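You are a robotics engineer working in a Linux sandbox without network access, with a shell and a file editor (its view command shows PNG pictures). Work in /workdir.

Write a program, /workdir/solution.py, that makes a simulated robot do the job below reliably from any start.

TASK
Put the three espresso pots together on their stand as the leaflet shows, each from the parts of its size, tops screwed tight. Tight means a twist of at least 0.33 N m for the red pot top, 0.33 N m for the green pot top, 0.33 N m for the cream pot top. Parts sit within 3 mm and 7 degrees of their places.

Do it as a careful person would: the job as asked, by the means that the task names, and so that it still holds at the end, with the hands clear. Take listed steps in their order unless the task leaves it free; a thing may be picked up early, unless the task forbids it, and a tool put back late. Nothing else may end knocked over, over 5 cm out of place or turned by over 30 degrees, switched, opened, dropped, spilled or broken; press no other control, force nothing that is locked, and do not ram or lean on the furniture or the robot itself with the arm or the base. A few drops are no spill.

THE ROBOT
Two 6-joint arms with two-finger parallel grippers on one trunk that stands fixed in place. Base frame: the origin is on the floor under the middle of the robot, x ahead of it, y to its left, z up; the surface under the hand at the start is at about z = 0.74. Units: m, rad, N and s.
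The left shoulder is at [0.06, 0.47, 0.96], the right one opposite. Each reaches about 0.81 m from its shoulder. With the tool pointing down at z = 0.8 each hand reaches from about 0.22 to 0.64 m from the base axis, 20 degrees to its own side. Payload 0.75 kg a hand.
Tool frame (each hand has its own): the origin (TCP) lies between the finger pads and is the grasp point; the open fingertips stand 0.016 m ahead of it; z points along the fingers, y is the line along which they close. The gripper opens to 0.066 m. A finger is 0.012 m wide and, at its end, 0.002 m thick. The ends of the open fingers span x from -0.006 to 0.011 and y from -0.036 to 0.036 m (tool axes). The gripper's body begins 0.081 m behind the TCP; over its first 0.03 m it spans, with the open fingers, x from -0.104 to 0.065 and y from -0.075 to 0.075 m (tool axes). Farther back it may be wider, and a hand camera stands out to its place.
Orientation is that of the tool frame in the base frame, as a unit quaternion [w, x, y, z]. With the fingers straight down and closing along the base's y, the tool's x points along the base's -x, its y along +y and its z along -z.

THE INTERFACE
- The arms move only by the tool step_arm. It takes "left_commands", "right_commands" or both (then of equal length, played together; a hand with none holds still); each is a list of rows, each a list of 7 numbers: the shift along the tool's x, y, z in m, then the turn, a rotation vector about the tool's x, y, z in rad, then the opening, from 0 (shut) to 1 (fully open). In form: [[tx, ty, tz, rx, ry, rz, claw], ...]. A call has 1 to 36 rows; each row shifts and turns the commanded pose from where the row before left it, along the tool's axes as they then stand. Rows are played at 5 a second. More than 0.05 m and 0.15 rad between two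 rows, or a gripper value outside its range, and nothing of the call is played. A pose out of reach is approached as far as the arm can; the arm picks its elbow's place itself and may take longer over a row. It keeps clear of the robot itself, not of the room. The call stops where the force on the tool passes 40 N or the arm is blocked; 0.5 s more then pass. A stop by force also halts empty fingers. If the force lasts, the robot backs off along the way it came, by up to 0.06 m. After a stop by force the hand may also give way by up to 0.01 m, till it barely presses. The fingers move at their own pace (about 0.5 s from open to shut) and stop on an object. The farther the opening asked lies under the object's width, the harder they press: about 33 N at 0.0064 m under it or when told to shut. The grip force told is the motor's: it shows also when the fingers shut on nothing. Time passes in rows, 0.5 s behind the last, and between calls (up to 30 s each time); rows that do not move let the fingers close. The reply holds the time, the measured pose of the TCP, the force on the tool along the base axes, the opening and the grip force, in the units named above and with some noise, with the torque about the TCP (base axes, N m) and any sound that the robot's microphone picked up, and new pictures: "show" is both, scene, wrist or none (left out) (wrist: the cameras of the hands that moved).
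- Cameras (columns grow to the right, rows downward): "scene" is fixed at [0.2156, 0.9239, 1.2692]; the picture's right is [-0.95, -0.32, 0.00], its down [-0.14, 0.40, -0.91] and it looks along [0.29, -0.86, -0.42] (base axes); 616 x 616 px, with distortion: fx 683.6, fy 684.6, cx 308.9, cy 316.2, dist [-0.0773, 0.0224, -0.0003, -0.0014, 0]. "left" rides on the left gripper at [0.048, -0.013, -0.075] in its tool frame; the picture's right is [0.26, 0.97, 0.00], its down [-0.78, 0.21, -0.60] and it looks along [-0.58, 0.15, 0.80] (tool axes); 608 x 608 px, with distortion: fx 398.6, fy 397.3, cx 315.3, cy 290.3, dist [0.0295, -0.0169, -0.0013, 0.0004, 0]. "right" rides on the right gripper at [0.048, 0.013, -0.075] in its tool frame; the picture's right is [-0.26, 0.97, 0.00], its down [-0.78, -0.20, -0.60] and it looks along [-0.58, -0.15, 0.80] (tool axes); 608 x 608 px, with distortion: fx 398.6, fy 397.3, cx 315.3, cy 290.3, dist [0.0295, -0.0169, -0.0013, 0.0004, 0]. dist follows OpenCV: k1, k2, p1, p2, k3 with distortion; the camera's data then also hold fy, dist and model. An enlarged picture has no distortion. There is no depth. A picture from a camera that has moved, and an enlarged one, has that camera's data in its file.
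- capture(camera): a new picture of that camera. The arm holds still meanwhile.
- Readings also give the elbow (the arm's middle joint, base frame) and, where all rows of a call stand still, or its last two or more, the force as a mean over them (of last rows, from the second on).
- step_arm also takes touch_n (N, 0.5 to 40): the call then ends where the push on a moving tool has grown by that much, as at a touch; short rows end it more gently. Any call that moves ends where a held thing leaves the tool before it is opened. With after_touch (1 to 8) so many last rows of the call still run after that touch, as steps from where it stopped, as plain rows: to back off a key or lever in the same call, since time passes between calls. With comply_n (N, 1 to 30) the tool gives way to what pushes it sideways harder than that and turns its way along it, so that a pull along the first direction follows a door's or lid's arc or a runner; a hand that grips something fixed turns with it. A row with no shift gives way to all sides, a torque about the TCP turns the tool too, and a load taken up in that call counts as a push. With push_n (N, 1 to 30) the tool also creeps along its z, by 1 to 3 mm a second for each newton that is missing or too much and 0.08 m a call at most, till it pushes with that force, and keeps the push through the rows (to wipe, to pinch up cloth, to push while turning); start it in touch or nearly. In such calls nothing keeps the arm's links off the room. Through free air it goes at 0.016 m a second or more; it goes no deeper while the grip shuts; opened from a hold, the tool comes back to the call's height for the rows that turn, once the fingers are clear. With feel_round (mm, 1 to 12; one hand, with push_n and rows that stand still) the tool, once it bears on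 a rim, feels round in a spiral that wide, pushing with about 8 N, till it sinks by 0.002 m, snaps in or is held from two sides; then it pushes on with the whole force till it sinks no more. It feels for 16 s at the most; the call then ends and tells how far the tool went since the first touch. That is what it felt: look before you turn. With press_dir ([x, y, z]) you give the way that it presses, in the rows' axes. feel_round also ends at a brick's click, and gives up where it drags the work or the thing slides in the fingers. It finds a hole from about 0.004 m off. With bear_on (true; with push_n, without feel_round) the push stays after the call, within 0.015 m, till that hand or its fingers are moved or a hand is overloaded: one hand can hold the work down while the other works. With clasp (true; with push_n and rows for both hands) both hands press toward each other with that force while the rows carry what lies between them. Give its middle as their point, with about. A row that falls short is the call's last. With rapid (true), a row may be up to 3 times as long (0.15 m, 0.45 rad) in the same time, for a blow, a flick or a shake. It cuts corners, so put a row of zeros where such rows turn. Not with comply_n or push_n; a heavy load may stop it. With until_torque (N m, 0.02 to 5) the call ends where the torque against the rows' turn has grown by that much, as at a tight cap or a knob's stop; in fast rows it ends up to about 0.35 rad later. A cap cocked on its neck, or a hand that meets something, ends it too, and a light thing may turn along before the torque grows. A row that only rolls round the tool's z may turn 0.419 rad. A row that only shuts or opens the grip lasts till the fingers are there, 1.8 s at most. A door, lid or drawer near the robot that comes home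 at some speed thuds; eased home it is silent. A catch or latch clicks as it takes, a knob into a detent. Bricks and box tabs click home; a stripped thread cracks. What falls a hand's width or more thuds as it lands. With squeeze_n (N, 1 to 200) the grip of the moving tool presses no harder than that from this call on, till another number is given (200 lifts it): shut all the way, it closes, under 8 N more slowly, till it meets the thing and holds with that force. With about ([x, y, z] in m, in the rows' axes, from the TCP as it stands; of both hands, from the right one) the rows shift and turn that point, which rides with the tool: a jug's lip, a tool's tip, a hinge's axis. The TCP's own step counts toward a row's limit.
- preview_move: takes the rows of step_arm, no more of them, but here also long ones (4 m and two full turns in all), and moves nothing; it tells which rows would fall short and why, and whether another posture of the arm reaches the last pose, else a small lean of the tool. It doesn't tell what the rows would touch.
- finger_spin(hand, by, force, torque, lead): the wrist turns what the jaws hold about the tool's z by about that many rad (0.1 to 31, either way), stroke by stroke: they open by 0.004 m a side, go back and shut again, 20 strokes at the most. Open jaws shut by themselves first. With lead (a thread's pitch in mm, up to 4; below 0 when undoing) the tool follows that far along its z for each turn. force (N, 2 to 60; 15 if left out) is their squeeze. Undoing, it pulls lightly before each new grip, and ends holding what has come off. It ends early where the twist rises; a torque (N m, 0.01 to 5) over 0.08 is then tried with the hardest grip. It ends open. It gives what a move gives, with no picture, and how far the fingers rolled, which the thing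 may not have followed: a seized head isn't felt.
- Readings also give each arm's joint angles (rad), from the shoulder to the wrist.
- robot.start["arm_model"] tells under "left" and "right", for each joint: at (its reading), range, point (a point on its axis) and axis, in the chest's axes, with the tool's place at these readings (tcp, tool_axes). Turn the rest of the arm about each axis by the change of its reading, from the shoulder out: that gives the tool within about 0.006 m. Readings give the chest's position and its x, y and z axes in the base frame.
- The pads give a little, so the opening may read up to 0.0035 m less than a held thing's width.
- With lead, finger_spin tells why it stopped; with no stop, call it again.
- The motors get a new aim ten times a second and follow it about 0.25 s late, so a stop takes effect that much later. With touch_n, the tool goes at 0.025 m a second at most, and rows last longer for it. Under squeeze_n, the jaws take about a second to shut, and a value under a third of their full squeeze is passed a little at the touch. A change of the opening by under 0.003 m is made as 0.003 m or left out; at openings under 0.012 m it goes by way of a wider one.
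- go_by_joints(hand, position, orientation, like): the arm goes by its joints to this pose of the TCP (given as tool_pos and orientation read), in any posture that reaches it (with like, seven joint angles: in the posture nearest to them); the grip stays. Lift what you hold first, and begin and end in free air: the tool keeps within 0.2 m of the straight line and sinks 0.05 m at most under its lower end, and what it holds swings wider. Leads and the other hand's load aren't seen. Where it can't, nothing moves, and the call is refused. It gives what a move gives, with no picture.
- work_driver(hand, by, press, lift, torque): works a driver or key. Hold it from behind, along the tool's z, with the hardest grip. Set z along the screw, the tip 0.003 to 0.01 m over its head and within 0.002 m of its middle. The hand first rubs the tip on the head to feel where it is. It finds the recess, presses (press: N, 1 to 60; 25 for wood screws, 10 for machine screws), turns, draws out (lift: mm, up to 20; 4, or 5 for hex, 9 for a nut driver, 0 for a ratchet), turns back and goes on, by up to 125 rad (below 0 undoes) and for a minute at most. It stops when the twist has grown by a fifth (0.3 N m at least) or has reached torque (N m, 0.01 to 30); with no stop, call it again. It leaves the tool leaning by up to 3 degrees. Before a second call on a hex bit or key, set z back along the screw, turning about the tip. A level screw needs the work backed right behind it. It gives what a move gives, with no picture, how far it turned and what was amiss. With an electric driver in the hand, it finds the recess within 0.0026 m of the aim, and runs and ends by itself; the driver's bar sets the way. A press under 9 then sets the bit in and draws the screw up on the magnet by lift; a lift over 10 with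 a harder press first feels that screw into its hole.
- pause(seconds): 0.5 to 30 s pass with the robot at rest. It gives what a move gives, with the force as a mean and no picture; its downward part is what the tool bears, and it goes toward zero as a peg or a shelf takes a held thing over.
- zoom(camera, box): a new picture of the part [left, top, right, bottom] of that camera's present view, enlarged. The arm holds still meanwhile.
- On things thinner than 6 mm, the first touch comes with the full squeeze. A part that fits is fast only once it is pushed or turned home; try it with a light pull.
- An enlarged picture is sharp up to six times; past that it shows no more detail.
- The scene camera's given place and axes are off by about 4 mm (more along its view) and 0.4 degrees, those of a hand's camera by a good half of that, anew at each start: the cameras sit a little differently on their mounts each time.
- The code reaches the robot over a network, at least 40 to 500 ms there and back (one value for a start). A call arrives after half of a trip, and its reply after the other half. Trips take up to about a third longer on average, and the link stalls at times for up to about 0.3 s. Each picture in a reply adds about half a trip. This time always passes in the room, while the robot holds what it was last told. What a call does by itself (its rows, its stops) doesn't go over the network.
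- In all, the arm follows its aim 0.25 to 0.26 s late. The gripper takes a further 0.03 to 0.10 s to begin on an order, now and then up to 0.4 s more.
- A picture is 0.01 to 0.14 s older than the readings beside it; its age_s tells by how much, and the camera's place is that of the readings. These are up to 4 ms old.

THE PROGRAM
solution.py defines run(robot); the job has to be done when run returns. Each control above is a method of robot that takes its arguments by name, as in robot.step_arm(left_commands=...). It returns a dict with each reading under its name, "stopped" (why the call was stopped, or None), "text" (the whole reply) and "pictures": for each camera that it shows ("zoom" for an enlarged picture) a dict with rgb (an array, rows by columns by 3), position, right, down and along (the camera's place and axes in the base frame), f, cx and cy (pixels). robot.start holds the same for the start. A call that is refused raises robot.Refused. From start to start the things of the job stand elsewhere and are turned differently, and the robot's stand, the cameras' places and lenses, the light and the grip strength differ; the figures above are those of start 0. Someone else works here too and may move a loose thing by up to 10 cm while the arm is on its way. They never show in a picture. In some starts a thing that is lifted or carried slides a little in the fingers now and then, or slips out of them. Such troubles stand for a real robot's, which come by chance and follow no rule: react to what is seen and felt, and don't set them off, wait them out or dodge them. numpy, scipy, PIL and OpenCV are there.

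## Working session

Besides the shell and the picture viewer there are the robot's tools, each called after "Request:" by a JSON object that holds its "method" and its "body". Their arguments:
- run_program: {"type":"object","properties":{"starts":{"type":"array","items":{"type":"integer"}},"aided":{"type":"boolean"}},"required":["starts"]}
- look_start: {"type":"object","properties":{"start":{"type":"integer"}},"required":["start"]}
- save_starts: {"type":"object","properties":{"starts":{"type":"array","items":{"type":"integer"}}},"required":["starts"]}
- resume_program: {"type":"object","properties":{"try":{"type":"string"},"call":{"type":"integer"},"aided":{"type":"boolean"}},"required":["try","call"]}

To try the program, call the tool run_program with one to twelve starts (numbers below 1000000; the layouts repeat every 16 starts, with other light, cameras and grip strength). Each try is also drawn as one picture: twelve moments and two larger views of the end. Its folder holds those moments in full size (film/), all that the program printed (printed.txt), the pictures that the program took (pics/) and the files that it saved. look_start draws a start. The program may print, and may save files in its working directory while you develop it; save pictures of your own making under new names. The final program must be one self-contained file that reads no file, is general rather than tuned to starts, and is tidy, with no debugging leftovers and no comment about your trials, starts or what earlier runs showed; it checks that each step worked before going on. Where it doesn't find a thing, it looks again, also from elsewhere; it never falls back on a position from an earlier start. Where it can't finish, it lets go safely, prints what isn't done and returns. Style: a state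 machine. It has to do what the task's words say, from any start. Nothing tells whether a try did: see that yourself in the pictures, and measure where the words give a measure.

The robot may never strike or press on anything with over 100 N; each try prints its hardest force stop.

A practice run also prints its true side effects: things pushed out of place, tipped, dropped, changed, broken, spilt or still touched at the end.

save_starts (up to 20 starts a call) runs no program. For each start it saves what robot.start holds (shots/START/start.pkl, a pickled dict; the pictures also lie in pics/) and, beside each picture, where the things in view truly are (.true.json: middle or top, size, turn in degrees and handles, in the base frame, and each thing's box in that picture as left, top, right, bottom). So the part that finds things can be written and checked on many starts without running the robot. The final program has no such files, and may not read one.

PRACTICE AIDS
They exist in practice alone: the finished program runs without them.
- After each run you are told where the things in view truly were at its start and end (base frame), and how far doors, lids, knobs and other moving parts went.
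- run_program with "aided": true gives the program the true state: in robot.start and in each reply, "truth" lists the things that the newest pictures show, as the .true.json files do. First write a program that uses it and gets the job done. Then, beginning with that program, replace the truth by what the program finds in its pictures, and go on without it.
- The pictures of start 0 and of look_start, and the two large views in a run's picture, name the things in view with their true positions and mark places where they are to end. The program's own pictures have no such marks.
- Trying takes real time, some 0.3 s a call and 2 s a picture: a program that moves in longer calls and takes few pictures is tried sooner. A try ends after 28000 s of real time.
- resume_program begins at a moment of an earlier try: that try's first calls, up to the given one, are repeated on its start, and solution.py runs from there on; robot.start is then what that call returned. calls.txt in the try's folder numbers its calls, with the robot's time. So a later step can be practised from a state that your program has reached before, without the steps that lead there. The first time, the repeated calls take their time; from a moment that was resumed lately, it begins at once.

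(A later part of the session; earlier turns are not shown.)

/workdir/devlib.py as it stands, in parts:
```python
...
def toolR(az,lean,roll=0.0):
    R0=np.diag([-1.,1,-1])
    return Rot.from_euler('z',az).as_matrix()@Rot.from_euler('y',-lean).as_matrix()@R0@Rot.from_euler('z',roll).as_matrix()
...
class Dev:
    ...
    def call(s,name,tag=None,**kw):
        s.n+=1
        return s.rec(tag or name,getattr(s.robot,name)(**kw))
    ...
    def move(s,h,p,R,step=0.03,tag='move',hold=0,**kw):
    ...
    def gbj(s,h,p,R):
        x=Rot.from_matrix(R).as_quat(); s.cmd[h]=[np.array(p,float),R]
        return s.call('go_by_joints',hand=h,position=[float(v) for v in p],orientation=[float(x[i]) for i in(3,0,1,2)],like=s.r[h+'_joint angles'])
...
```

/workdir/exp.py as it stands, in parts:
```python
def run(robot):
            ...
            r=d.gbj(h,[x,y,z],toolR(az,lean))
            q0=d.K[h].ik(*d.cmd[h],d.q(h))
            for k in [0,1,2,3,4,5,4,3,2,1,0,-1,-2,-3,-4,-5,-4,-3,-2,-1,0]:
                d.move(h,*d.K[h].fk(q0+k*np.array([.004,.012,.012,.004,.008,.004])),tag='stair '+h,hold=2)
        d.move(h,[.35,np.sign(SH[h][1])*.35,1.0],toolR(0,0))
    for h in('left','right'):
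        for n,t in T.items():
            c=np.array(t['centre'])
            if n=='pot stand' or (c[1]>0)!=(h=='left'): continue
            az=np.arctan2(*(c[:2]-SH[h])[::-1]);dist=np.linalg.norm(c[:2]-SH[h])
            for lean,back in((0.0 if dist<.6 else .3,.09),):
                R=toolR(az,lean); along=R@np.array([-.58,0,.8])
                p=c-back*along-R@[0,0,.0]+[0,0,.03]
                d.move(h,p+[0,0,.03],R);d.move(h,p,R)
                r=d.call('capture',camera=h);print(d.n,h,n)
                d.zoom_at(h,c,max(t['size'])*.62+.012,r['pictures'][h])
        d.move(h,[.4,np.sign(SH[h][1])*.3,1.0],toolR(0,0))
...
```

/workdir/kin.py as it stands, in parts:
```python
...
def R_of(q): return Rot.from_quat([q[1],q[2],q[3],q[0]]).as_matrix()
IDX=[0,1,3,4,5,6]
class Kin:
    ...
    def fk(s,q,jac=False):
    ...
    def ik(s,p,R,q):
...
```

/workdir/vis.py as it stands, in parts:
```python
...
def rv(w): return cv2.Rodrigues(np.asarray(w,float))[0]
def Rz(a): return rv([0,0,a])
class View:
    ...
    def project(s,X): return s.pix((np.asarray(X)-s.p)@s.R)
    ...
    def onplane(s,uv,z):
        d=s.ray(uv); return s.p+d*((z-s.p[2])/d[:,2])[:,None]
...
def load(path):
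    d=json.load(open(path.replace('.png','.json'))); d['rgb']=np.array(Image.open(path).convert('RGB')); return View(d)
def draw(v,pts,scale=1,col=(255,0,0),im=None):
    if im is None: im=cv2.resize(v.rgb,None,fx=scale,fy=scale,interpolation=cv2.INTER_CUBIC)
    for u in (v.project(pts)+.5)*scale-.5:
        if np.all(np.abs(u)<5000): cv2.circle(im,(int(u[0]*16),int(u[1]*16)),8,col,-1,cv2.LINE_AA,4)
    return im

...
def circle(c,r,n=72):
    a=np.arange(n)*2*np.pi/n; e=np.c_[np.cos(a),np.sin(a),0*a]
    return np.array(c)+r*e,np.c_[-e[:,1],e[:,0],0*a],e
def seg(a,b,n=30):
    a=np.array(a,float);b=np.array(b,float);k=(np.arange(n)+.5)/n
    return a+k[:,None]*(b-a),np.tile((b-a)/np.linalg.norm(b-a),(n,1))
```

View /workdir/v/a.png

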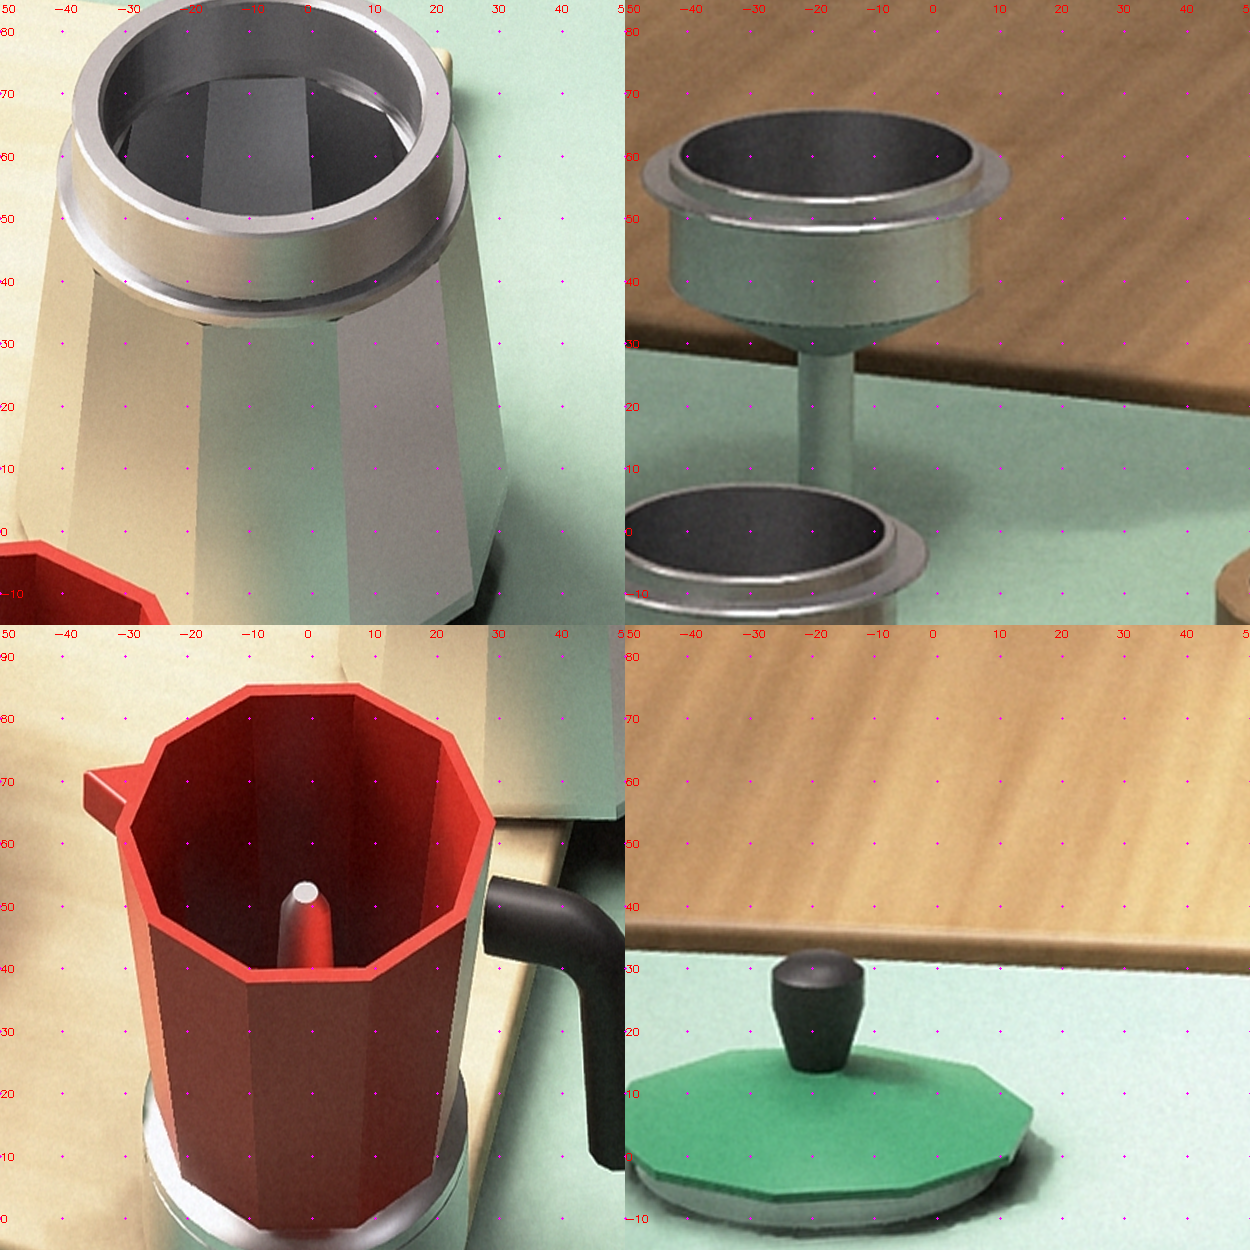

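```bash
cd /workdir; cat > fs2.py <<'EOF'
from vis import *
from scipy.optimize import least_squares
# hand-picked start: refine scene zoom pose on the board outline, then rectify at ring height
v=load('runs/004_start0/pics/001_zoom.png')
k=616/420
S0=np.array([.471,-.042,.74]);RS=Rz(np.radians(-71))
C=np.array([[1,1,0],[-1,1,0],[-1,-1,0],[1,-1,0]])*[.125,.1085,0]
print(v.project((C+[0,0,.012])@RS.T+S0), v.project((C)@RS.T+S0))
im=cv2.resize(v.rgb[180:480,60:560],None,fx=2.5,fy=2.5,interpolation=cv2.INTER_CUBIC)
Image.fromarray(im).save('v/a.png')
EOF
python3 fs2.py
```

```text
[[111.4075 204.8211]
 [ 98.0261 425.5918]
 [555.238  424.63  ]
 [484.6457 204.1794]] [[111.688  223.4972]
 [ 98.436  447.3539]
 [553.376  446.3797]
 [483.4109 222.846 ]]
```

View /workdir/v/a.png

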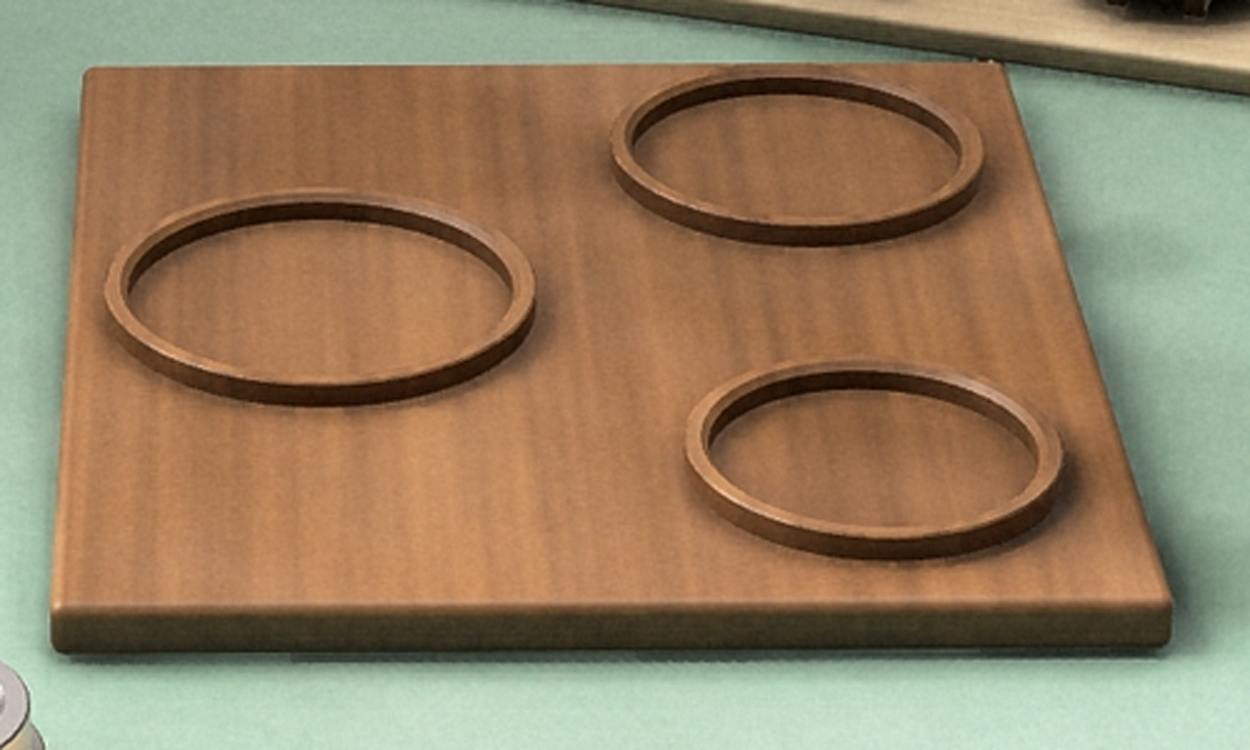

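```bash
cd /workdir; cat > fs2.py <<'EOF'
from vis import *
from scipy.optimize import least_squares
v=load('runs/004_start0/pics/001_zoom.png')
S0=np.array([.471,-.042,.74]);RS=Rz(np.radians(-71))
def px(p): return (np.array(p,float)+.5)/2.5-.5+[60,180]
C=np.array([[1,1,0],[-1,1,0],[-1,-1,0],[1,-1,0]])*[.125,.1085,0]
U=px([[83,66],[51,606],[1173,601],[1003,62],[51,653],[1171,648]])
def f(x):
    v.R=rv(x[3:6]*.007)@v.R0;v.p=v.p0+x[:3]*.02
    X=np.vstack([C+[0,0,x[6]],C[1:3]])@RS.T+S0
    return np.r_[(v.project(X)-U).ravel(),x[:6]*.3]
r=least_squares(f,np.r_[np.zeros(6),.012]);print(r.x,r.fun);f(r.x)
for pts in ([[685,452],[1063,457],[874,360],[874,540]],[[708,452],[1040,457],[874,371],[874,528]],[[610,150],[986,153],[798,68],[798,227]],[[632,150],[963,153],[798,78],[798,217]],[[105,290],[537,293],[321,189],[321,388]],[[128,290],[514,293],[321,202],[321,376]]):
    W=(v.onplane(px(pts),.758)-S0)@RS*1e3
    print((W[0,1]+W[1,1])/2,(W[2,0]+W[3,0])/2,(W[0,1]-W[1,1])/2,(W[2,0]-W[3,0])/2)
EOF
python3 fs2.py
```

```text
[-0.327   0.758   0.1483 -0.4464  0.1056 -1.1544  0.0105] [ 0.0646 -0.1555 -0.2218  0.0858  0.3602 -0.0419 -0.0054  0.1423  0.1695  0.0661 -0.357  -0.0991 -0.0981  0.2274  0.0445 -0.1339  0.0317 -0.3463]
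-55.08703036182045 -76.57492133389229 37.75534676589159 37.41450267168445
-55.09003804532114 -76.65262552238303 33.146902725361 32.637384287951434
-53.52240685152342 64.40893114768274 42.11714064298267 41.47019812617652
-53.411885567050334 64.09998797250552 37.067504379615016 36.24529283615381
54.558452944849755 -3.838774626401733 45.88482694888189 46.5807999147746
54.55709020463036 -4.484019474867864 40.99779144087085 40.70018207732159
```

```bash
cd /workdir; cat > fitstand.py <<'EOF'
from vis import *
import glob,pickle,sys
from scipy.optimize import least_squares
S0=np.array([.471,-.042,.74]);RS=Rz(np.radians(-71))
shape=np.r_[-74,-55,66,-53.5,-2.5,54.5,37.2,41.3,45.5,4.6,18,12.5,.6]/1e3
def model(sh,cam):
    X=[];T=[];K=[];B=[]
    up=np.array([0,0,1.])
    for i in range(3):
        c=sh[2*i:2*i+2];ro=sh[6+i];ri=ro-sh[9]
        for r,z,side,b in((ro,sh[10],1,1),(ri,sh[10],-1,1),(ro,sh[11],1,-1),(ri,sh[11],-1,-1)):
            x,t,e=circle([*c,z],r); d=cam-x; d/=np.linalg.norm(d,axis=1)[:,None]
            X.append(x);T.append(t);f=(e*d).sum(1);K.append(f*side>.15);B.append(0*x+up*b)
    C=np.array([[1,1],[-1,1],[-1,-1],[1,-1]])*[.125-sh[12],.1085-sh[12]]
    for i in range(4):
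        for z,s in((sh[11]-sh[12],-1),(sh[12],1)):
            x,t=seg([*C[i],z],[*C[(i+1)%4],z],40);e=np.cross(t,[0,0,1]);f=(e*(cam-x)).sum(1)
            X.append(x);T.append(t);K.append((f*s>0)&(s<0));B.append(e)
    return np.vstack(X)@RS.T+S0,np.vstack(T)@RS.T,np.concatenate(K),np.vstack(B)@RS.T
def sedges(v,X,T,B,L):
    u=v.project(X); t=v.project(X+1e-4*T)-u; t/=np.linalg.norm(t,axis=1)[:,None]+1e-12
    n=np.c_[-t[:,1],t[:,0]]; n*=np.sign(((v.project(X+1e-4*B)-u)*n).sum(1))[:,None]
    s=np.arange(-L-1,L+1.01,0.5);prof=0
    for k in (-1.5,0,1.5):
        q=(u[:,None]+n[:,None]*s[None,:,None]+k*t[:,None]).astype(np.float32)
        prof=prof+cv2.remap(v.img,q[...,0],q[...,1],cv2.INTER_LINEAR,borderMode=cv2.BORDER_REPLICATE).mean(2)/3
    g=prof[:,2:]-prof[:,:-2]; s=s[1:-1]
    pk=(g[:,1:-1]>=g[:,:-2])&(g[:,1:-1]>g[:,2:])&(g[:,1:-1]>2.5)
    sc=np.where(pk,np.abs(g[:,1:-1])*np.exp(-.5*(s[1:-1]/L)**2),0)
    i=sc.argmax(1)+1; r=np.arange(len(u))
    a,b,c=g[r,i-1],g[r,i],g[r,i+1]
    off=s[i]+.25*(a-c)/np.minimum(a-2*b+c,-1e-6)
    ok=(sc.max(1)>0)&(u[:,0]>3)&(u[:,1]>3)&(u[:,0]<v.w-4)&(u[:,1]<v.h-4)&(((X-v.p)@v.R)[:,2]>.02)&(b<45)
    return u+n*off[:,None],n,np.where(ok,b,0)
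def setpose(v,x): v.R=rv(x[3:])@v.R0; v.p=v.p0+x[:3]
def fit(v,sh,x,Ls):
    for L in Ls:
        setpose(v,x);X,T,K,B=model(sh,(v.p-S0)@RS)
        u,n,w=sedges(v,X,T,B,L);K&=w>0
        def f(x):
            setpose(v,x);return ((v.project(X[K])-u[K])*n[K]).sum(1)
        r=least_squares(f,x,loss='cauchy',f_scale=L/6,x_scale=.01,max_nfev=8);x=r.x
    setpose(v,x)
    return x,(u,n,K),np.median(np.abs(r.fun))
if __name__=='__main__':
    fs,xs,_=pickle.load(open('stand0.pkl','rb'))
    V=[load(f) for f in fs]
    xs=[np.r_[-.005,-.009,.008,np.radians([-1.2,-.6,3.2])] if 'left' in f else np.r_[0,.011,.004,np.radians([.6,-2.2,2.3])] for f in fs]
    for it in range(4):
        ms=[]
        for i,v in enumerate(V):
            xs[i],m,e=fit(v,shape,xs[i],(24,18,12,8,6,4,3) if it<2 else (4,3,2));ms.append(m)
            if it==3:print(fs[i][-13:],(xs[i][:3]*1e3).round(1),np.degrees(xs[i][3:]).round(2),m[2].sum(),round(e,2))
        ns=len(shape)
        def fv(i,sh,x):
            v=V[i];u,n,K=ms[i];setpose(v,x);X=model(sh,(v.p-S0)@RS)[0];return ((v.project(X[K])-u[K])*n[K]).sum(1)
        for _ in range(5):
            H=np.eye(ns)*1e4;g=np.zeros(ns);keep=[]
            for i in range(len(V)):
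                z=np.r_[shape,xs[i]];r=fv(i,shape,xs[i])
                J=np.array([(fv(i,(z+d)[:ns],(z+d)[ns:])-r)/1e-6 for d in np.eye(len(z))*1e-6]).T
                w=1/(1+(r/.5)**2);A=J.T@(J*w[:,None]);b=J.T@(w*r);Ai=np.linalg.inv(A[ns:,ns:])
                H+=A[:ns,:ns]-A[:ns,ns:]@Ai@A[ns:,:ns];g+=b[:ns]-A[:ns,ns:]@Ai@b[ns:];keep.append((Ai,A[ns:,:ns],b[ns:]))
            H[10,10]+=1e12;H[12,12]+=1e12
            d=-np.linalg.solve(H,g);shape=shape+d
            for i,(Ai,A,b) in enumerate(keep): xs[i]=xs[i]-Ai@(b+A@d)
        print(shape*1e3)
    pickle.dump((fs,xs,shape),open('stand1.pkl','wb'))
    ims=[]
    for i in (5,16):
        v=V[i];setpose(v,xs[i]);X,T,K,B=model(shape,(v.p-S0)@RS);ims.append(draw(v,X[K],col=(0,0,255)))
    Image.fromarray(np.hstack(ims)).save('v/a.png')
EOF
time python3 fitstand.py
```

```text
[-72.2003 -55.205   68.2492 -53.2234   0.0381  55.21    37.7122  41.6659  45.6702   4.5972  18.      13.4135   0.6002]
[-72.0214 -55.2471  68.2548 -53.2463   0.1524  55.1318  37.6454  41.5703  45.613    4.4997  18.      13.4532   0.6007]
[-72.0059 -55.2507  68.2715 -53.2425   0.1674  55.1278  37.6461  41.5661  45.6167   4.5009  18.      13.462    0.6011]
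/041_left.png [-8.5 -6.6  1.4] [-1.78 -1.59  3.38] 357 0.17
/044_left.png [-8.5 -7.4  1.3] [-1.75 -1.54  3.43] 371 0.2
/046_left.png [-8.4 -7.4  1.4] [-1.74 -1.48  3.41] 359 0.21
/048_left.png [-8.  -7.9  2.6] [-2.23 -0.81  3.39] 310 0.21
/050_left.png [-8.  -7.7  3.2] [-2.75 -0.14  3.07] 308 0.23
/053_left.png [-7.5 -6.9  2.9] [-2.75 -0.26  2.98] 285 0.26
/055_left.png [-8.9 -4.9  1.3] [-1.63 -1.75  3.52] 417 0.22
/057_left.png [-7.3 -9.8  0.5] [-1.68 -1.56  3.41] 336 0.22
/060_left.png [-6.7 -1.2  5. ] [-1.37 -1.64  3.32] 401 0.25
/063_left.png [ -4.8 -10.7   3.6] [-1.76 -0.9   3.42] 353 0.19
/065_left.png [-8.6 -8.3  2.3] [-2.08 -1.1   3.46] 415 0.2
/067_left.png [-8.4 -7.4  1. ] [-1.82 -1.49  3.45] 370 0.19
/070_left.png [ -6.6 -10.6  15.4] [-4.55 -4.46  3.39] 376 0.24
/072_left.png [ 70.5 -56.   78. ] [ 9.9  11.2  -5.57] 77 0.77
077_right.png [-6.6  5.5 -3.1] [ 1.53 -3.94  2.33] 374 0.18
079_right.png [-6.5  5.8 -3. ] [ 1.59 -3.87  2.62] 365 0.19
081_right.png [-6.6  6.1 -2.5] [ 1.54 -3.76  2.68] 343 0.2
083_right.png [-6.8  7.3 -0.2] [ 1.46 -3.83  3.05] 343 0.18
086_right.png [-8.8  9.   2.5] [ 1.69 -3.6   3.53] 337 0.2
088_right.png [-7.5  7.7  2.1] [ 1.46 -3.75  3.31] 207 0.17
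090_right.png [-7.6  6.2 -2. ] [ 1.85 -3.58  2.7 ] 377 0.21
093_right.png [-5.6  5.4 -3. ] [ 1.32 -3.96  2.67] 417 0.25
095_right.png [-9.3  8.  -0.6] [ 1.88 -3.58  2.4 ] 394 0.2
098_right.png [-5.8  5.6  0.2] [ 0.67 -4.04  2.48] 422 0.18
100_right.png [-4.9  5.5 -2.7] [ 1.7  -3.92  3.1 ] 426 0.21
102_right.png [-6.3  5.5 -3.1] [ 1.58 -3.82  2.62] 371 0.17
105_right.png [-7.8  5.4 -4.2] [ 1.61 -3.78  2.3 ] 318 0.16
107_right.png [-6.4  5.5 -3. ] [ 1.59 -3.83  2.7 ] 355 0.19
[-71.9985 -55.2524  68.2721 -53.2441   0.1692  55.1286  37.6445  41.5644  45.6155   4.4987  18.      13.4617   0.6015]
real	0m14.089s
user	0m14.174s
sys	0m0.180s
```

View /workdir/v/a.png

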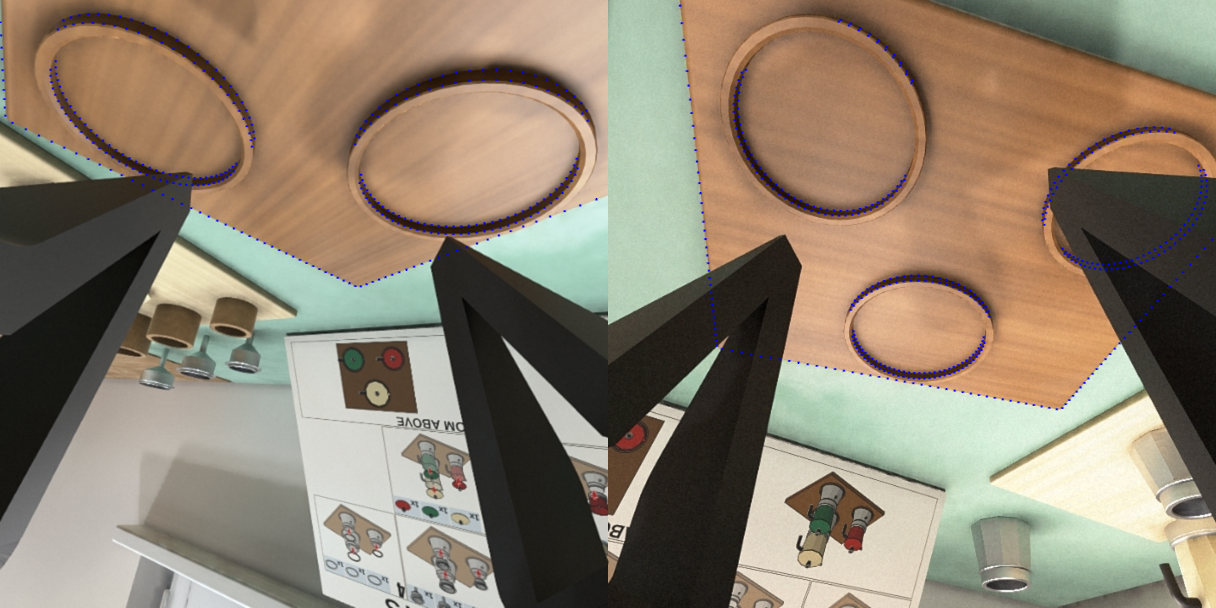

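```bash
cd /workdir; cat > e1.py <<'EOF'
from fitstand import *
from kin import *
fs,xs,shape=pickle.load(open('stand1.pkl','rb'))
s=pickle.load(open('shots/0/start.pkl','rb'))
L=[json.loads(l) for l in open('runs/003_start0/log.jsonl')]
L=[r for r in L if r['tag'] in('cap left','cap right')]
v=load(fs[13])
for x0 in (xs[12],xs[11],(xs[11]+xs[12])/2,1.5*xs[11]-.5*xs[12],2*xs[11]-xs[12]):
    x,m,e=fit(v,shape,x0,(24,18,12,8,6,4,3,2));print(x,e,m[2].sum())
    if e<.3 and m[2].sum()>300:xs[13]=x
for f,x,r in zip(fs,xs,L):
    h=r['tag'][4:];K=Kin(s['arm_model'][h]);v=load(f)
    q=np.array(r[h+'_joint angles'])[IDX];p,R,J=K.fk(q,True)
    pt=np.array(r[h+'_tool_pos']);dp=x[:3]+(rv(x[3:])-np.eye(3))@(pt-v.p0)
    print(h[0],'q',q.round(2),'tcp err',(dp*1e3).round(1),'dq',(np.linalg.solve(J,np.r_[dp,x[3:]])*1e3).round(0), 'tool',np.degrees(R.T@x[3:]).round(2))
EOF
python3 e1.py
```

```text
[ 0.0707 -0.0556  0.0773  0.1702  0.1986 -0.0936] 1.0562495872258788 78
[ 0.0177 -0.0118  0.0787  0.0867  0.0407 -0.0542] 0.6612670608072095 74
[ 0.0708 -0.0593  0.079   0.1844  0.197  -0.0977] 0.9635658883428991 76
[-0.0157  0.0016 -0.0129  0.0175  0.0074  0.0602] 0.2180236928369189 384
[-0.0156  0.0016 -0.0129  0.0175  0.0074  0.0602] 0.20744756434403033 383Traceback (most recent call last):
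  File "/workdir/e1.py", line 13, in <module>
    q=np.array(r[h+'_joint angles'])[IDX];p,R,J=K.fk(q,True)
               ~^^^^^^^^^^^^^^^^^^^
KeyError: 'left_joint angles'
```

```bash
cd /workdir; python3 - <<'EOF'
import json
L=[json.loads(l) for l in open('runs/003_start0/log.jsonl')]
print([r for r in L if r['tag']=='cap left'][0].keys())
EOF
sed -i "s/^L=\[r for r in L if r\['tag'\] in.*/L=[dict(L[i-1],tag=r['tag']) for i,r in enumerate(L) if r['tag'] in('cap left','cap right')]/; s/;print(x,e,m\[2\].sum())//" e1.py; python3 e1.py
```

```text
dict_keys(['stopped', 'taken', 'tag', 'cmd'])
l q [0.9  0.72 0.88 0.   1.57 0.  ] tcp err [-4.7 -6.6  3.4] dq [ 15. -32.  46.  -0. -55.  74.] tool [-0.04 -2.38 -3.39]
l q [0.9  0.71 1.02 0.   1.41 0.  ] tcp err [-4.8 -7.2  3.3] dq [ 16. -26.  37.  -1. -51.  76.] tool [-0.09 -2.33 -3.43]
l q [0.9  0.92 0.77 0.   1.44 0.  ] tcp err [-4.7 -7.2  3.2] dq [ 15. -35.  56.  -2. -62.  75.] tool [-0.11 -2.31 -3.41]
l q [ 0.89  0.73  1.25  0.01  0.9  -0.  ] tcp err [-4.6 -7.1  5.1] dq [ 17. -22.  30.  -9. -48.  82.] tool [-0.15 -2.26 -3.46]
l q [ 0.89  0.66  1.58  0.02  0.34 -0.02] tcp err [-4.9 -6.2  6. ] dq [ 18. -17.  25. -40. -48. 113.] tool [-0.26 -2.24 -3.45]
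l q [ 0.89  0.83  1.14  0.01  0.66 -0.  ] tcp err [-4.6 -5.8  5.6] dq [ 14. -23.  38. -15. -56.  83.] tool [-0.13 -2.32 -3.34]
l q [ 0.8   0.75  1.02  0.01  1.4  -0.59] tcp err [-3.8 -5.8  3.3] dq [ 13. -33.  50.   0. -59.  73.] tool [-1.37 -2.01 -3.5 ]
l q [0.98 0.73 1.02 0.   1.41 0.58] tcp err [-5.  -9.1  2.1] dq [ 19. -15.  20.  -5. -45.  79.] tool [ 1.01 -2.05 -3.42]
l q [ 0.72  0.84  0.77  0.01  1.52 -1.37] tcp err [-1.6 -3.6  5.9] dq [  7. -40.  55.  -1. -53.  65.] tool [-2.14 -0.35 -3.3 ]
l q [1.07 0.84 0.77 0.   1.52 1.37] tcp err [ -5.1 -10.5   3.5] dq [ 17.  -2.  -8.   0. -25.  76.] tool [ 1.95 -0.38 -3.41]
l q [ 0.9   0.33  1.72 -0.    0.91  0.02] tcp err [-5.  -7.7  4.7] dq [ 22. -19.  18. -10. -39.  89.] tool [-0.18 -2.3  -3.49]
l q [0.9  0.69 1.05 0.   1.4  0.01] tcp err [-4.7 -7.2  3. ] dq [ 16. -26.  36.  -2. -52.  77.] tool [-0.07 -2.36 -3.46]
l q [0.9  1.09 0.3  0.   1.93 0.01] tcp err [  0.6 -14.8  19.8] dq [  15. -164.  247.    2. -194.   75.] tool [ 0.02 -6.33 -3.44]
l q [0.9  0.72 1.05 0.   1.38 0.01] tcp err [-14.4   5.4 -13.7] dq [ 16. -29. 100.  -5. -53.  77.] tool [-0.29  1.03 -3.45]
r q [ 0.8   0.43  1.33 -0.01  1.38 -0.  ] tcp err [-2.5  9.1  0.6] dq [ 30. -31.  49. -31. -85.  -4.] tool [ 1.74 -3.87 -2.32]
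r q [ 0.8   0.47  1.43 -0.01  1.24 -0.  ] tcp err [-2.8  9.8  0.7] dq [ 31. -28.  45. -31. -84.  -4.] tool [ 1.67 -3.85 -2.6 ]
r q [ 0.8   0.66  1.27 -0.01  1.22 -0.  ] tcp err [-2.9 10.1  1. ] dq [ 29. -29.  49. -31. -85.  -6.] tool [ 1.67 -3.75 -2.64]
r q [ 0.8   0.54  1.6  -0.02  0.74  0.01] tcp err [-5.1 11.7  4.5] dq [ 33. -23.  38. -38. -80.   1.] tool [ 0.92 -3.75 -3.36]
r q [ 0.8   0.5   1.89 -0.03  0.18  0.02] tcp err [-9.8 14.   8. ] dq [ 36. -20.  34. -50. -79.  14.] tool [-0.67 -3.75 -3.72]
r q [ 0.81  0.64  1.54 -0.03  0.47  0.02] tcp err [-7.6 12.3  7.4] dq [ 29. -23.  40. -32. -81. -10.] tool [-0.07 -3.71 -3.66]
r q [ 0.91  0.52  1.43 -0.02  1.23  0.6 ] tcp err [-3.1 11.   1.2] dq [ 32. -22.  32. -32. -74.  -2.] tool [-0.61 -4.07 -2.58]
r q [ 0.71  0.51  1.43 -0.01  1.23 -0.59] tcp err [-2.4  8.3 -0.5] dq [ 28. -33.  57. -30. -92.  -7.] tool [ 3.55 -2.36 -2.59]
r q [ 1.    0.56  1.28 -0.02  1.3   1.4 ] tcp err [-3.5 12.1  1.1] dq [ 33. -15.  23. -37. -69.   2.] tool [-3.14 -2.61 -2.36]
r q [ 0.61  0.58  1.26 -0.01  1.3  -1.4 ] tcp err [-2.5  6.2  0.1] dq [ 25. -42.  72. -32. -95.  -9.] tool [ 3.97  1.1  -2.43]
r q [ 0.8   0.15  1.98 -0.01  0.84 -0.  ] tcp err [-2.6 10.2  1.9] dq [ 35. -22.  33. -34. -80.   0.] tool [ 1.12 -3.97 -3.31]
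r q [ 0.81  0.46  1.45 -0.01  1.23  0.  ] tcp err [-2.6  9.5  0.4] dq [ 30. -27.  44. -31. -83.  -5.] tool [ 1.64 -3.81 -2.6 ]
r q [ 0.81  0.69  1.07 -0.01  1.57  0.  ] tcp err [-3.   9.  -1.5] dq [ 29. -37.  63. -30. -92.  -5.] tool [ 2.02 -3.8  -1.91]
r q [ 0.8   0.52  1.42 -0.01  1.25  0.  ] tcp err [-2.6  9.6  0.5] dq [ 30. -28.  44. -31. -83.  -5.] tool [ 1.75 -3.83 -2.62]
```

```bash
cd /workdir; cat >> e1.py <<'EOF'
print()
for f,x,r in list(zip(fs,xs,L))[9:16]:
    h=r['tag'][4:];v=load(f);R=R_of(r[h+'_orientation'])
    print(f[-13:],json.load(open(f.replace('png','json')))['age_s'],((v.p0-r[h+'_tool_pos'])@R*1e3).round(1),(R.T@v.R0[:,2]).round(3),r['time_s'])
EOF
python3 e1.py | tail -7; grep -n -A3 -B3 "^6[2-7] " runs/003_start0/calls.txt | cut -c1-200
```

```text
/063_left.png 0.02 [ 47.5 -12.  -75.5] [-0.577  0.155  0.802] 52.9
/065_left.png 0.023 [ 48.6 -12.2 -75.7] [-0.575  0.151  0.804] 56.0
/067_left.png 0.026 [ 47.3 -12.4 -75.7] [-0.574  0.152  0.804] 57.5
/070_left.png 0.015 [ 47.6 -12.3 -72.5] [-0.569  0.155  0.808] 59.0
/072_left.png 0.029 [ 50.5 -12.3 -71.9] [-0.566  0.155  0.81 ] 60.5
077_right.png 0.043 [ 46.1  12.9 -74.6] [-0.578 -0.15   0.802] 66.0
079_right.png 0.027 [ 47.1  12.8 -74. ] [-0.578 -0.152  0.802] 67.3
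59-59 59.0 s step_arm
60-60 59.2 s capture
61-61 60.5 s step_arm
62:62 60.6 s capture
63:63 60.9 s capture
64:64 63.7 s step_arm
65:65 66.0 s step_arm
66:66 66.1 s capture
67:67 67.3 s step_arm
68-68 67.4 s capture
69-69 68.8 s step_arm
70-70 69.0 s capture
```

```bash
cd /workdir; cat > e2.py <<'EOF'
from fitstand import *
from kin import *
fs,xs,shape=pickle.load(open('stand1.pkl','rb'))
s=pickle.load(open('shots/0/start.pkl','rb'))
L=[json.loads(l) for l in open('runs/003_start0/log.jsonl')]
L=[dict(L[i-1],tag=r['tag']) for i,r in enumerate(L) if r['tag'] in('cap left','cap right')]
for h in('left','right'):
    K=Kin(s['arm_model'][h]);D=[]
    v=View(s['pictures'][h]);p,R=K.fk(K.at);mp=(v.p0-s[h+'_tool_pos'])@R;mR=R.T@v.R0;print(mp,mR.T)
    for i,(f,x,r) in enumerate(zip(fs,xs,L)):
        if r['tag'][4:]!=h or i in(12,13):continue
        v=load(f);Rt=v.R0@mR.T;pt=v.p0-Rt@mp
        q=K.ik(pt,Rt,np.array(r[h+'_joint angles'])[IDX]);D.append((q,v.p0+x[:3],rv(x[3:])@v.R0))
    for flex in(0,1):
        def res(z):
            o=[]
            for q,pc,Rc in D:
                p,R,J=K.fk(q,True)
                dq=z[:6]*.04+flex*z[12:18]*.05*(-J[2])
                p,R=K.fk(q+dq);p=p+R@(mp+z[6:9]*.0025);R=R@rv(z[9:12]*.004)@mR
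                Rg=Rz(z[20]*.005);p=S0+Rg@(p-S0)+[z[18]*3e-4,z[19]*3e-4,0];R=Rg@R
                o.append(np.r_[(p-pc)/3e-4,Rot.from_matrix(R@Rc.T).as_rotvec()/.0012])
            return np.r_[np.ravel(o),z]
        r=least_squares(res,np.zeros(21));z=r.x;e=r.fun[:-21].reshape(-1,6)
        print(h,flex,'off',(z[:6]*40).round(0),'mount',(z[6:9]*2.5).round(1),(z[9:12]*4).round(1),'flex',(z[12:18]*50).round(0),z[18:].round(1))
        print(' rms mm',(e[:,:3].std(0)*.3).round(2),'mrad',(e[:,3:].std(0)*1.2).round(1))
    print(np.c_[e[:,:3]*.3,e[:,3:]*1.2].round(1))
EOF
python3 e2.py
```

```text
[ 0.0481 -0.0121 -0.0755] [[ 0.2553  0.9669 -0.0021]
 [-0.7762  0.2037 -0.5967]
 [-0.5765  0.1539  0.8024]]
left 0 off [ 10.  -8.   5.  -1. -35.  56.] mount [ 2.6 -1.3 -0.4] [-1.8 -2.3 -0.5] flex [-0.  0. -0. -0. -0.  0.] [-2.8  3.   2.7]
 rms mm [0.21 0.45 0.9 ] mrad [1.3 1.3 1.2]
left 1 off [ 10. -15.   9.  -1. -35.  56.] mount [ 2.6 -1.3 -0.2] [-1.8 -2.2 -0.5] flex [ -0.  11. -11.  11.  10.   0.] [-2.6  2.7  2.7]
 rms mm [0.21 0.47 0.88] mrad [1.4 1.2 1.2]
[[-0.  -0.5  0.1  1.8 -0.   1. ]
 [ 0.1  0.2  0.3  0.5  0.2  0.1]
 [ 0.4 -0.2  0.5  0.4  0.3  0.6]
 [ 0.   0.3 -0.3 -0.1 -0.4 -1. ]
 [-0.1 -0.1 -0.2  0.1 -0.5 -1.7]
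 [-0.1 -0.9  0.2  1.8  0.1  1.2]
 [ 0.5  0.2  0.3  1.   0.8 -1.2]
 [-0.   0.2  1.5 -0.8  2.3  0.4]
 [ 0.1 -0.5 -2.3 -3.5 -0.   2.4]
 [ 0.3 -0.6  0.2 -0.1 -3.5  0.6]
 [-0.3  1.  -0.7 -1.1  0.2 -1.6]
 [-0.   0.1  0.6  1.   0.3 -0.3]]
[ 0.0473  0.0135 -0.075 ] [[-0.2566  0.9665 -0.0016]
 [-0.7756 -0.2069 -0.5963]
 [-0.5767 -0.1517  0.8028]]
right 0 off [ 25. -22.  28. -34. -69. -13.] mount [0.8 2.3 2.6] [-1.3 -3.1 -0.4] flex [-0.  0.  0.  0. -0. -0.] [-3.5 -3.4 -1.1]
 rms mm [0.72 0.68 0.54] mrad [1.6 1.7 1.6]
right 1 off [ 25. -35.  34. -34. -69. -13.] mount [0.7 2.3 2.9] [-1.4 -2.8 -0.4] flex [  0.  23. -15.   8.   9.   0.] [-2.9 -2.8 -1.1]
 rms mm [0.73 0.71 0.49] mrad [1.5 1.4 1.6]
[[-0.2  0.4 -0.2 -1.3 -0.3  0.6]
 [-0.3 -0.1 -0.  -1.2 -0.3  0.1]
 [-0.2  0.7  0.  -0.1 -0.8  0.1]
 [ 0.  -0.2 -0.4  1.6  0.8  0.1]
 [ 0.7 -0.7 -0.3 -0.9 -1.4 -3.1]
 [ 0.   1.4 -0.6 -0.5 -1.3 -4. ]
 [ 0.  -0.4 -0.8  1.8 -2.1  0.6]
 [-0.1  0.1  1.1 -2.6  2.2  0.6]
 [ 1.3 -0.7  0.1  3.5 -1.1  2.4]
 [ 1.6  0.8  0.6 -0.2  3.   0.7]
 [-1.3 -1.4 -0.2 -0.5  0.8 -1.4]
 [-0.5  0.1  0.1 -0.5 -0.9  0.3]
 [ 0.4  0.9  0.6 -0.5 -0.3  0.9]
 [-0.5  0.  -0.   0.   0.1 -0.2]]
```

```bash
cd /workdir; cat > truth.py <<'EOF'
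import json,numpy as np
def truth(i):
    names={}
    for c in ['scene','left','right']:
        for t in json.load(open(f'/workdir/shots/{i}/pics/000_{c}.true.json'))['things']: names[t['name']]=t
    return names
EOF
python3 - <<'EOF'
from truth import *
from vis import *
SH={'L':np.array([.06,.47]),'R':np.array([.06,-.47])}
seats=np.array([[-72,-55.25],[68.3,-53.25],[0,55.1]])/1e3
def lean(p,h,z):
    d=np.linalg.norm(p-SH[h])
    for a in range(0,91):
        r=np.radians(a)
        if np.hypot(d-.212*np.sin(r),z+.212*np.cos(r)-.96)<.595:return a
    return 99
for i in range(16):
    T=truth(i);t=T['pot stand'];c=np.array(t['centre'][:2]);P=c+seats@Rz(np.radians(t['yaw']))[:2,:2].T
    far=[(n.replace('pot ','').replace('coffee ',''),min(lean(np.array(t['centre'][:2]),h,t['foot_top_z'][1]-.005) for h in SH)) for n,t in T.items() if n!='pot stand']
    print(i,'L',[lean(p,'L',.82) for p in P],'R',[lean(p,'R',.82) for p in P],'tray x %.2f'%T['small filter disc']['centre'][0],[f for f in far if f[1]>20])
EOF
```

```text
0 L [0, 33, 24] R [0, 0, 15] tray x 0.38 [('medium boiler', 42), ('large basket', 31)]
1 L [0, 0, 0] R [41, 7, 41] tray x 0.33 [('small basket', 26), ('green lid', 37)]
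2 L [0, 23, 0] R [0, 3, 26] tray x 0.31 [('small boiler', 45)]
3 L [13, 0, 19] R [38, 15, 1] tray x 0.33 []
4 L [31, 58, 15] R [0, 1, 5] tray x 0.33 [('medium boiler', 24)]
5 L [0, 3, 12] R [30, 0, 29] tray x 0.33 [('large basket', 30)]
6 L [99, 32, 26] R [19, 41, 5] tray x 0.38 []
7 L [0, 30, 29] R [44, 24, 99] tray x 0.43 [('small basket', 45), ('medium basket', 34), ('large basket', 22)]
8 L [27, 42, 5] R [0, 4, 3] tray x 0.33 [('large basket', 27)]
9 L [0, 20, 31] R [51, 18, 61] tray x 0.43 [('small basket', 36), ('medium basket', 29), ('large basket', 30)]
10 L [7, 38, 46] R [5, 0, 10] tray x 0.33 []
11 L [26, 42, 5] R [0, 32, 27] tray x 0.38 [('green lid', 32)]
12 L [2, 32, 38] R [13, 0, 19] tray x 0.32 []
13 L [0, 12, 15] R [20, 0, 25] tray x 0.33 [('red lid', 24)]
14 L [11, 48, 47] R [0, 0, 12] tray x 0.33 []
15 L [0, 11, 0] R [0, 14, 26] tray x 0.31 []
```

```bash
cd /workdir; python3 - <<'EOF'
import pickle
from kin import *
from vis import *
ims=[]
for h in('left','right'):
  row=[]
  for i in range(16):
    s=pickle.load(open(f'shots/{i}/start.pkl','rb'))
    K=Kin(s['arm_model'][h]);v=View(s['pictures'][h]);p,R=K.fk(K.at);mp=(v.p0-s[h+'_tool_pos'])@R;mR=R.T@v.R0
    if i<6:print(h,i,(mp*1e3).round(1),mR[:,2],v.f,v.c,v.dist,v.w,s[h+'_opening'])
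    if i<6:
        X=np.array([[x,y,.016] for x in(-.006,.006) for y in(-.033,.033)]+[[0,0,0]])
        im=draw(v,X@R.T+s[h+'_tool_pos'],col=(255,0,0))
        row.append(im[130:330,130:530])
  ims+= [np.hstack(row[:3]),np.hstack(row[3:])]
Image.fromarray(np.vstack(ims)).save('v/a.png')
EOF
```

```text
left 0 [ 48.1 -12.1 -75.5] [-0.5765  0.1539  0.8024] [398.6 397.3] [315.3 290.3] [ 0.0295 -0.0169 -0.0013  0.0004  0.    ] 608 0.0659
left 1 [ 47.4 -11.8 -75.9] [-0.5771  0.1529  0.8022] [398.6 397.3] [315.3 290.3] [ 0.0295 -0.0169 -0.0013  0.0004  0.    ] 608 0.066
left 2 [ 48.5 -12.8 -75.6] [-0.5764  0.1534  0.8026] [398.6 397.3] [315.3 290.3] [ 0.0295 -0.0169 -0.0013  0.0004  0.    ] 608 0.0661
left 3 [ 48.  -11.3 -75.7] [-0.5775  0.1522  0.8021] [398.6 397.3] [315.3 290.3] [ 0.0295 -0.0169 -0.0013  0.0004  0.    ] 608 0.066
left 4 [ 48.1 -12.  -75.8] [-0.5772  0.1525  0.8023] [398.6 397.3] [315.3 290.3] [ 0.0295 -0.0169 -0.0013  0.0004  0.    ] 608 0.066
left 5 [ 47.2 -13.8 -75.7] [-0.5771  0.154   0.802 ] [398.6 397.3] [315.3 290.3] [ 0.0295 -0.0169 -0.0013  0.0004  0.    ] 608 0.066
right 0 [ 47.3  13.5 -75. ] [-0.5767 -0.1517  0.8028] [398.6 397.3] [315.3 290.3] [ 0.0295 -0.0169 -0.0013  0.0004  0.    ] 608 0.0659
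right 1 [ 46.7  12.9 -75.2] [-0.5772 -0.1524  0.8023] [398.6 397.3] [315.3 290.3] [ 0.0295 -0.0169 -0.0013  0.0004  0.    ] 608 0.066
right 2 [ 49.   13.4 -75. ] [-0.5767 -0.1523  0.8026] [398.6 397.3] [315.3 290.3] [ 0.0295 -0.0169 -0.0013  0.0004  0.    ] 608 0.0661
right 3 [ 47.4  14.1 -75. ] [-0.5776 -0.1536  0.8017] [398.6 397.3] [315.3 290.3] [ 0.0295 -0.0169 -0.0013  0.0004  0.    ] 608 0.066
right 4 [ 48.3  13.7 -75.1] [-0.5776 -0.153   0.8018] [398.6 397.3] [315.3 290.3] [ 0.0295 -0.0169 -0.0013  0.0004  0.    ] 608 0.066
right 5 [ 48.2  11.3 -75.2] [-0.577  -0.1515  0.8025] [398.6 397.3] [315.3 290.3] [ 0.0295 -0.0169 -0.0013  0.0004  0.    ] 608 0.066
```

View /workdir/v/a.png

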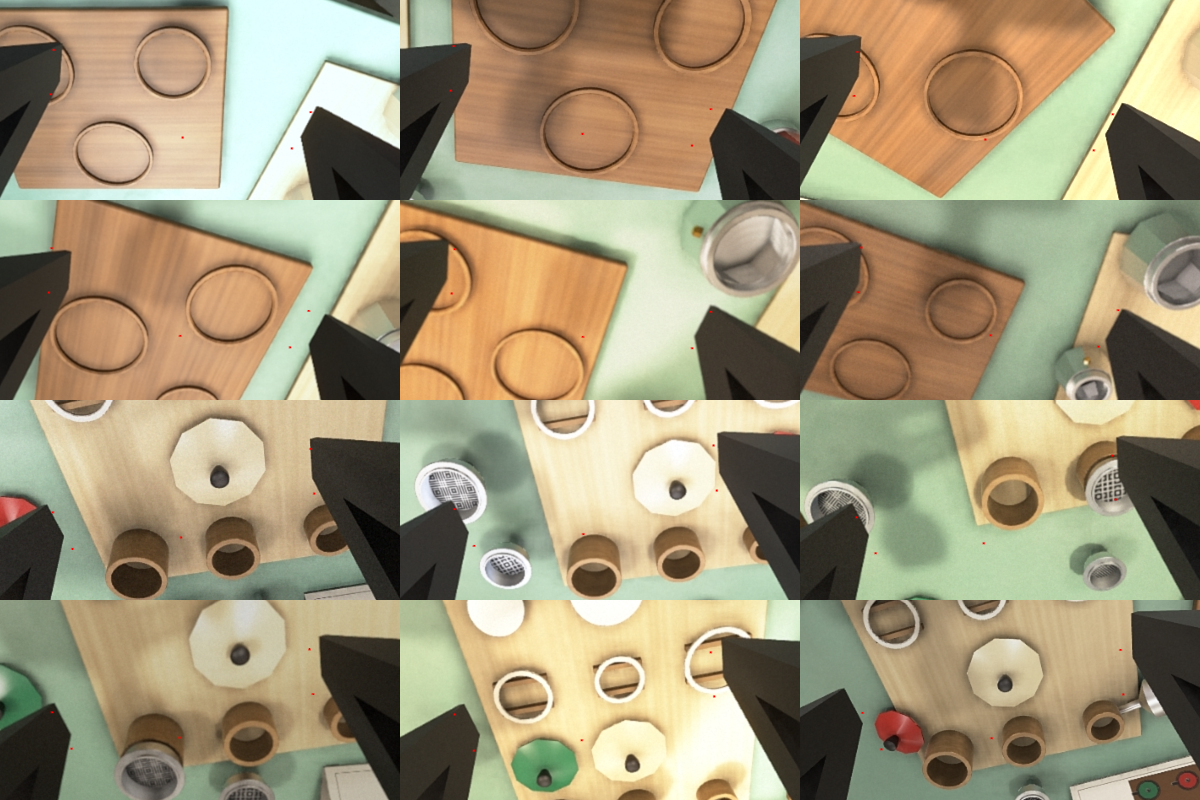

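```bash
cd /workdir; cat >> devlib.py <<'EOF'
    def snap(s,cam,name=None):
        r=s.call('capture',camera=cam);s.save(r['pictures'][cam],name or cam);return r['pictures'][cam]
    def save(s,p,name):
        f='c%04d_%s'%(s.n,name);Image.fromarray(p['rgb']).save(f+'.png',compress_level=1)
        json.dump({k:(np.asarray(v).tolist()) for k,v in p.items() if k!='rgb'},open(f+'.json','w'))
EOF
cat > exp.py <<'EOF'
def run(robot):
    d=Dev(robot)
    for h in('left','right'):
        s=1 if h=='left' else -1
        d.gbj(h,[.52,s*.25,.92],toolR(-s*.45,0))
        for c in(1,.8,.6,.4,.25,1):
            d.claw[h]=c;d.move(h,*d.cmd[h],hold=3)
            d.snap(h,'%s_%d'%(h,d.r[h+'_opening']*1e4+.5))
        q0=d.K[h].ik(*d.cmd[h],d.q(h))
        q0=q0+np.array([.01,.05,.03,.01,.02,.01])
        d.move(h,*d.K[h].fk(q0),hold=2)
        for k in range(1,16):
            d.move(h,*d.K[h].fk(q0+k*np.array([.0007,.001,.001,.001,.001,.001])),tag='stair '+h)
        d.call('pause',seconds=3)
EOF
cat kin.py vis.py devlib.py exp.py > solution.py
```

```text
(no output)
```

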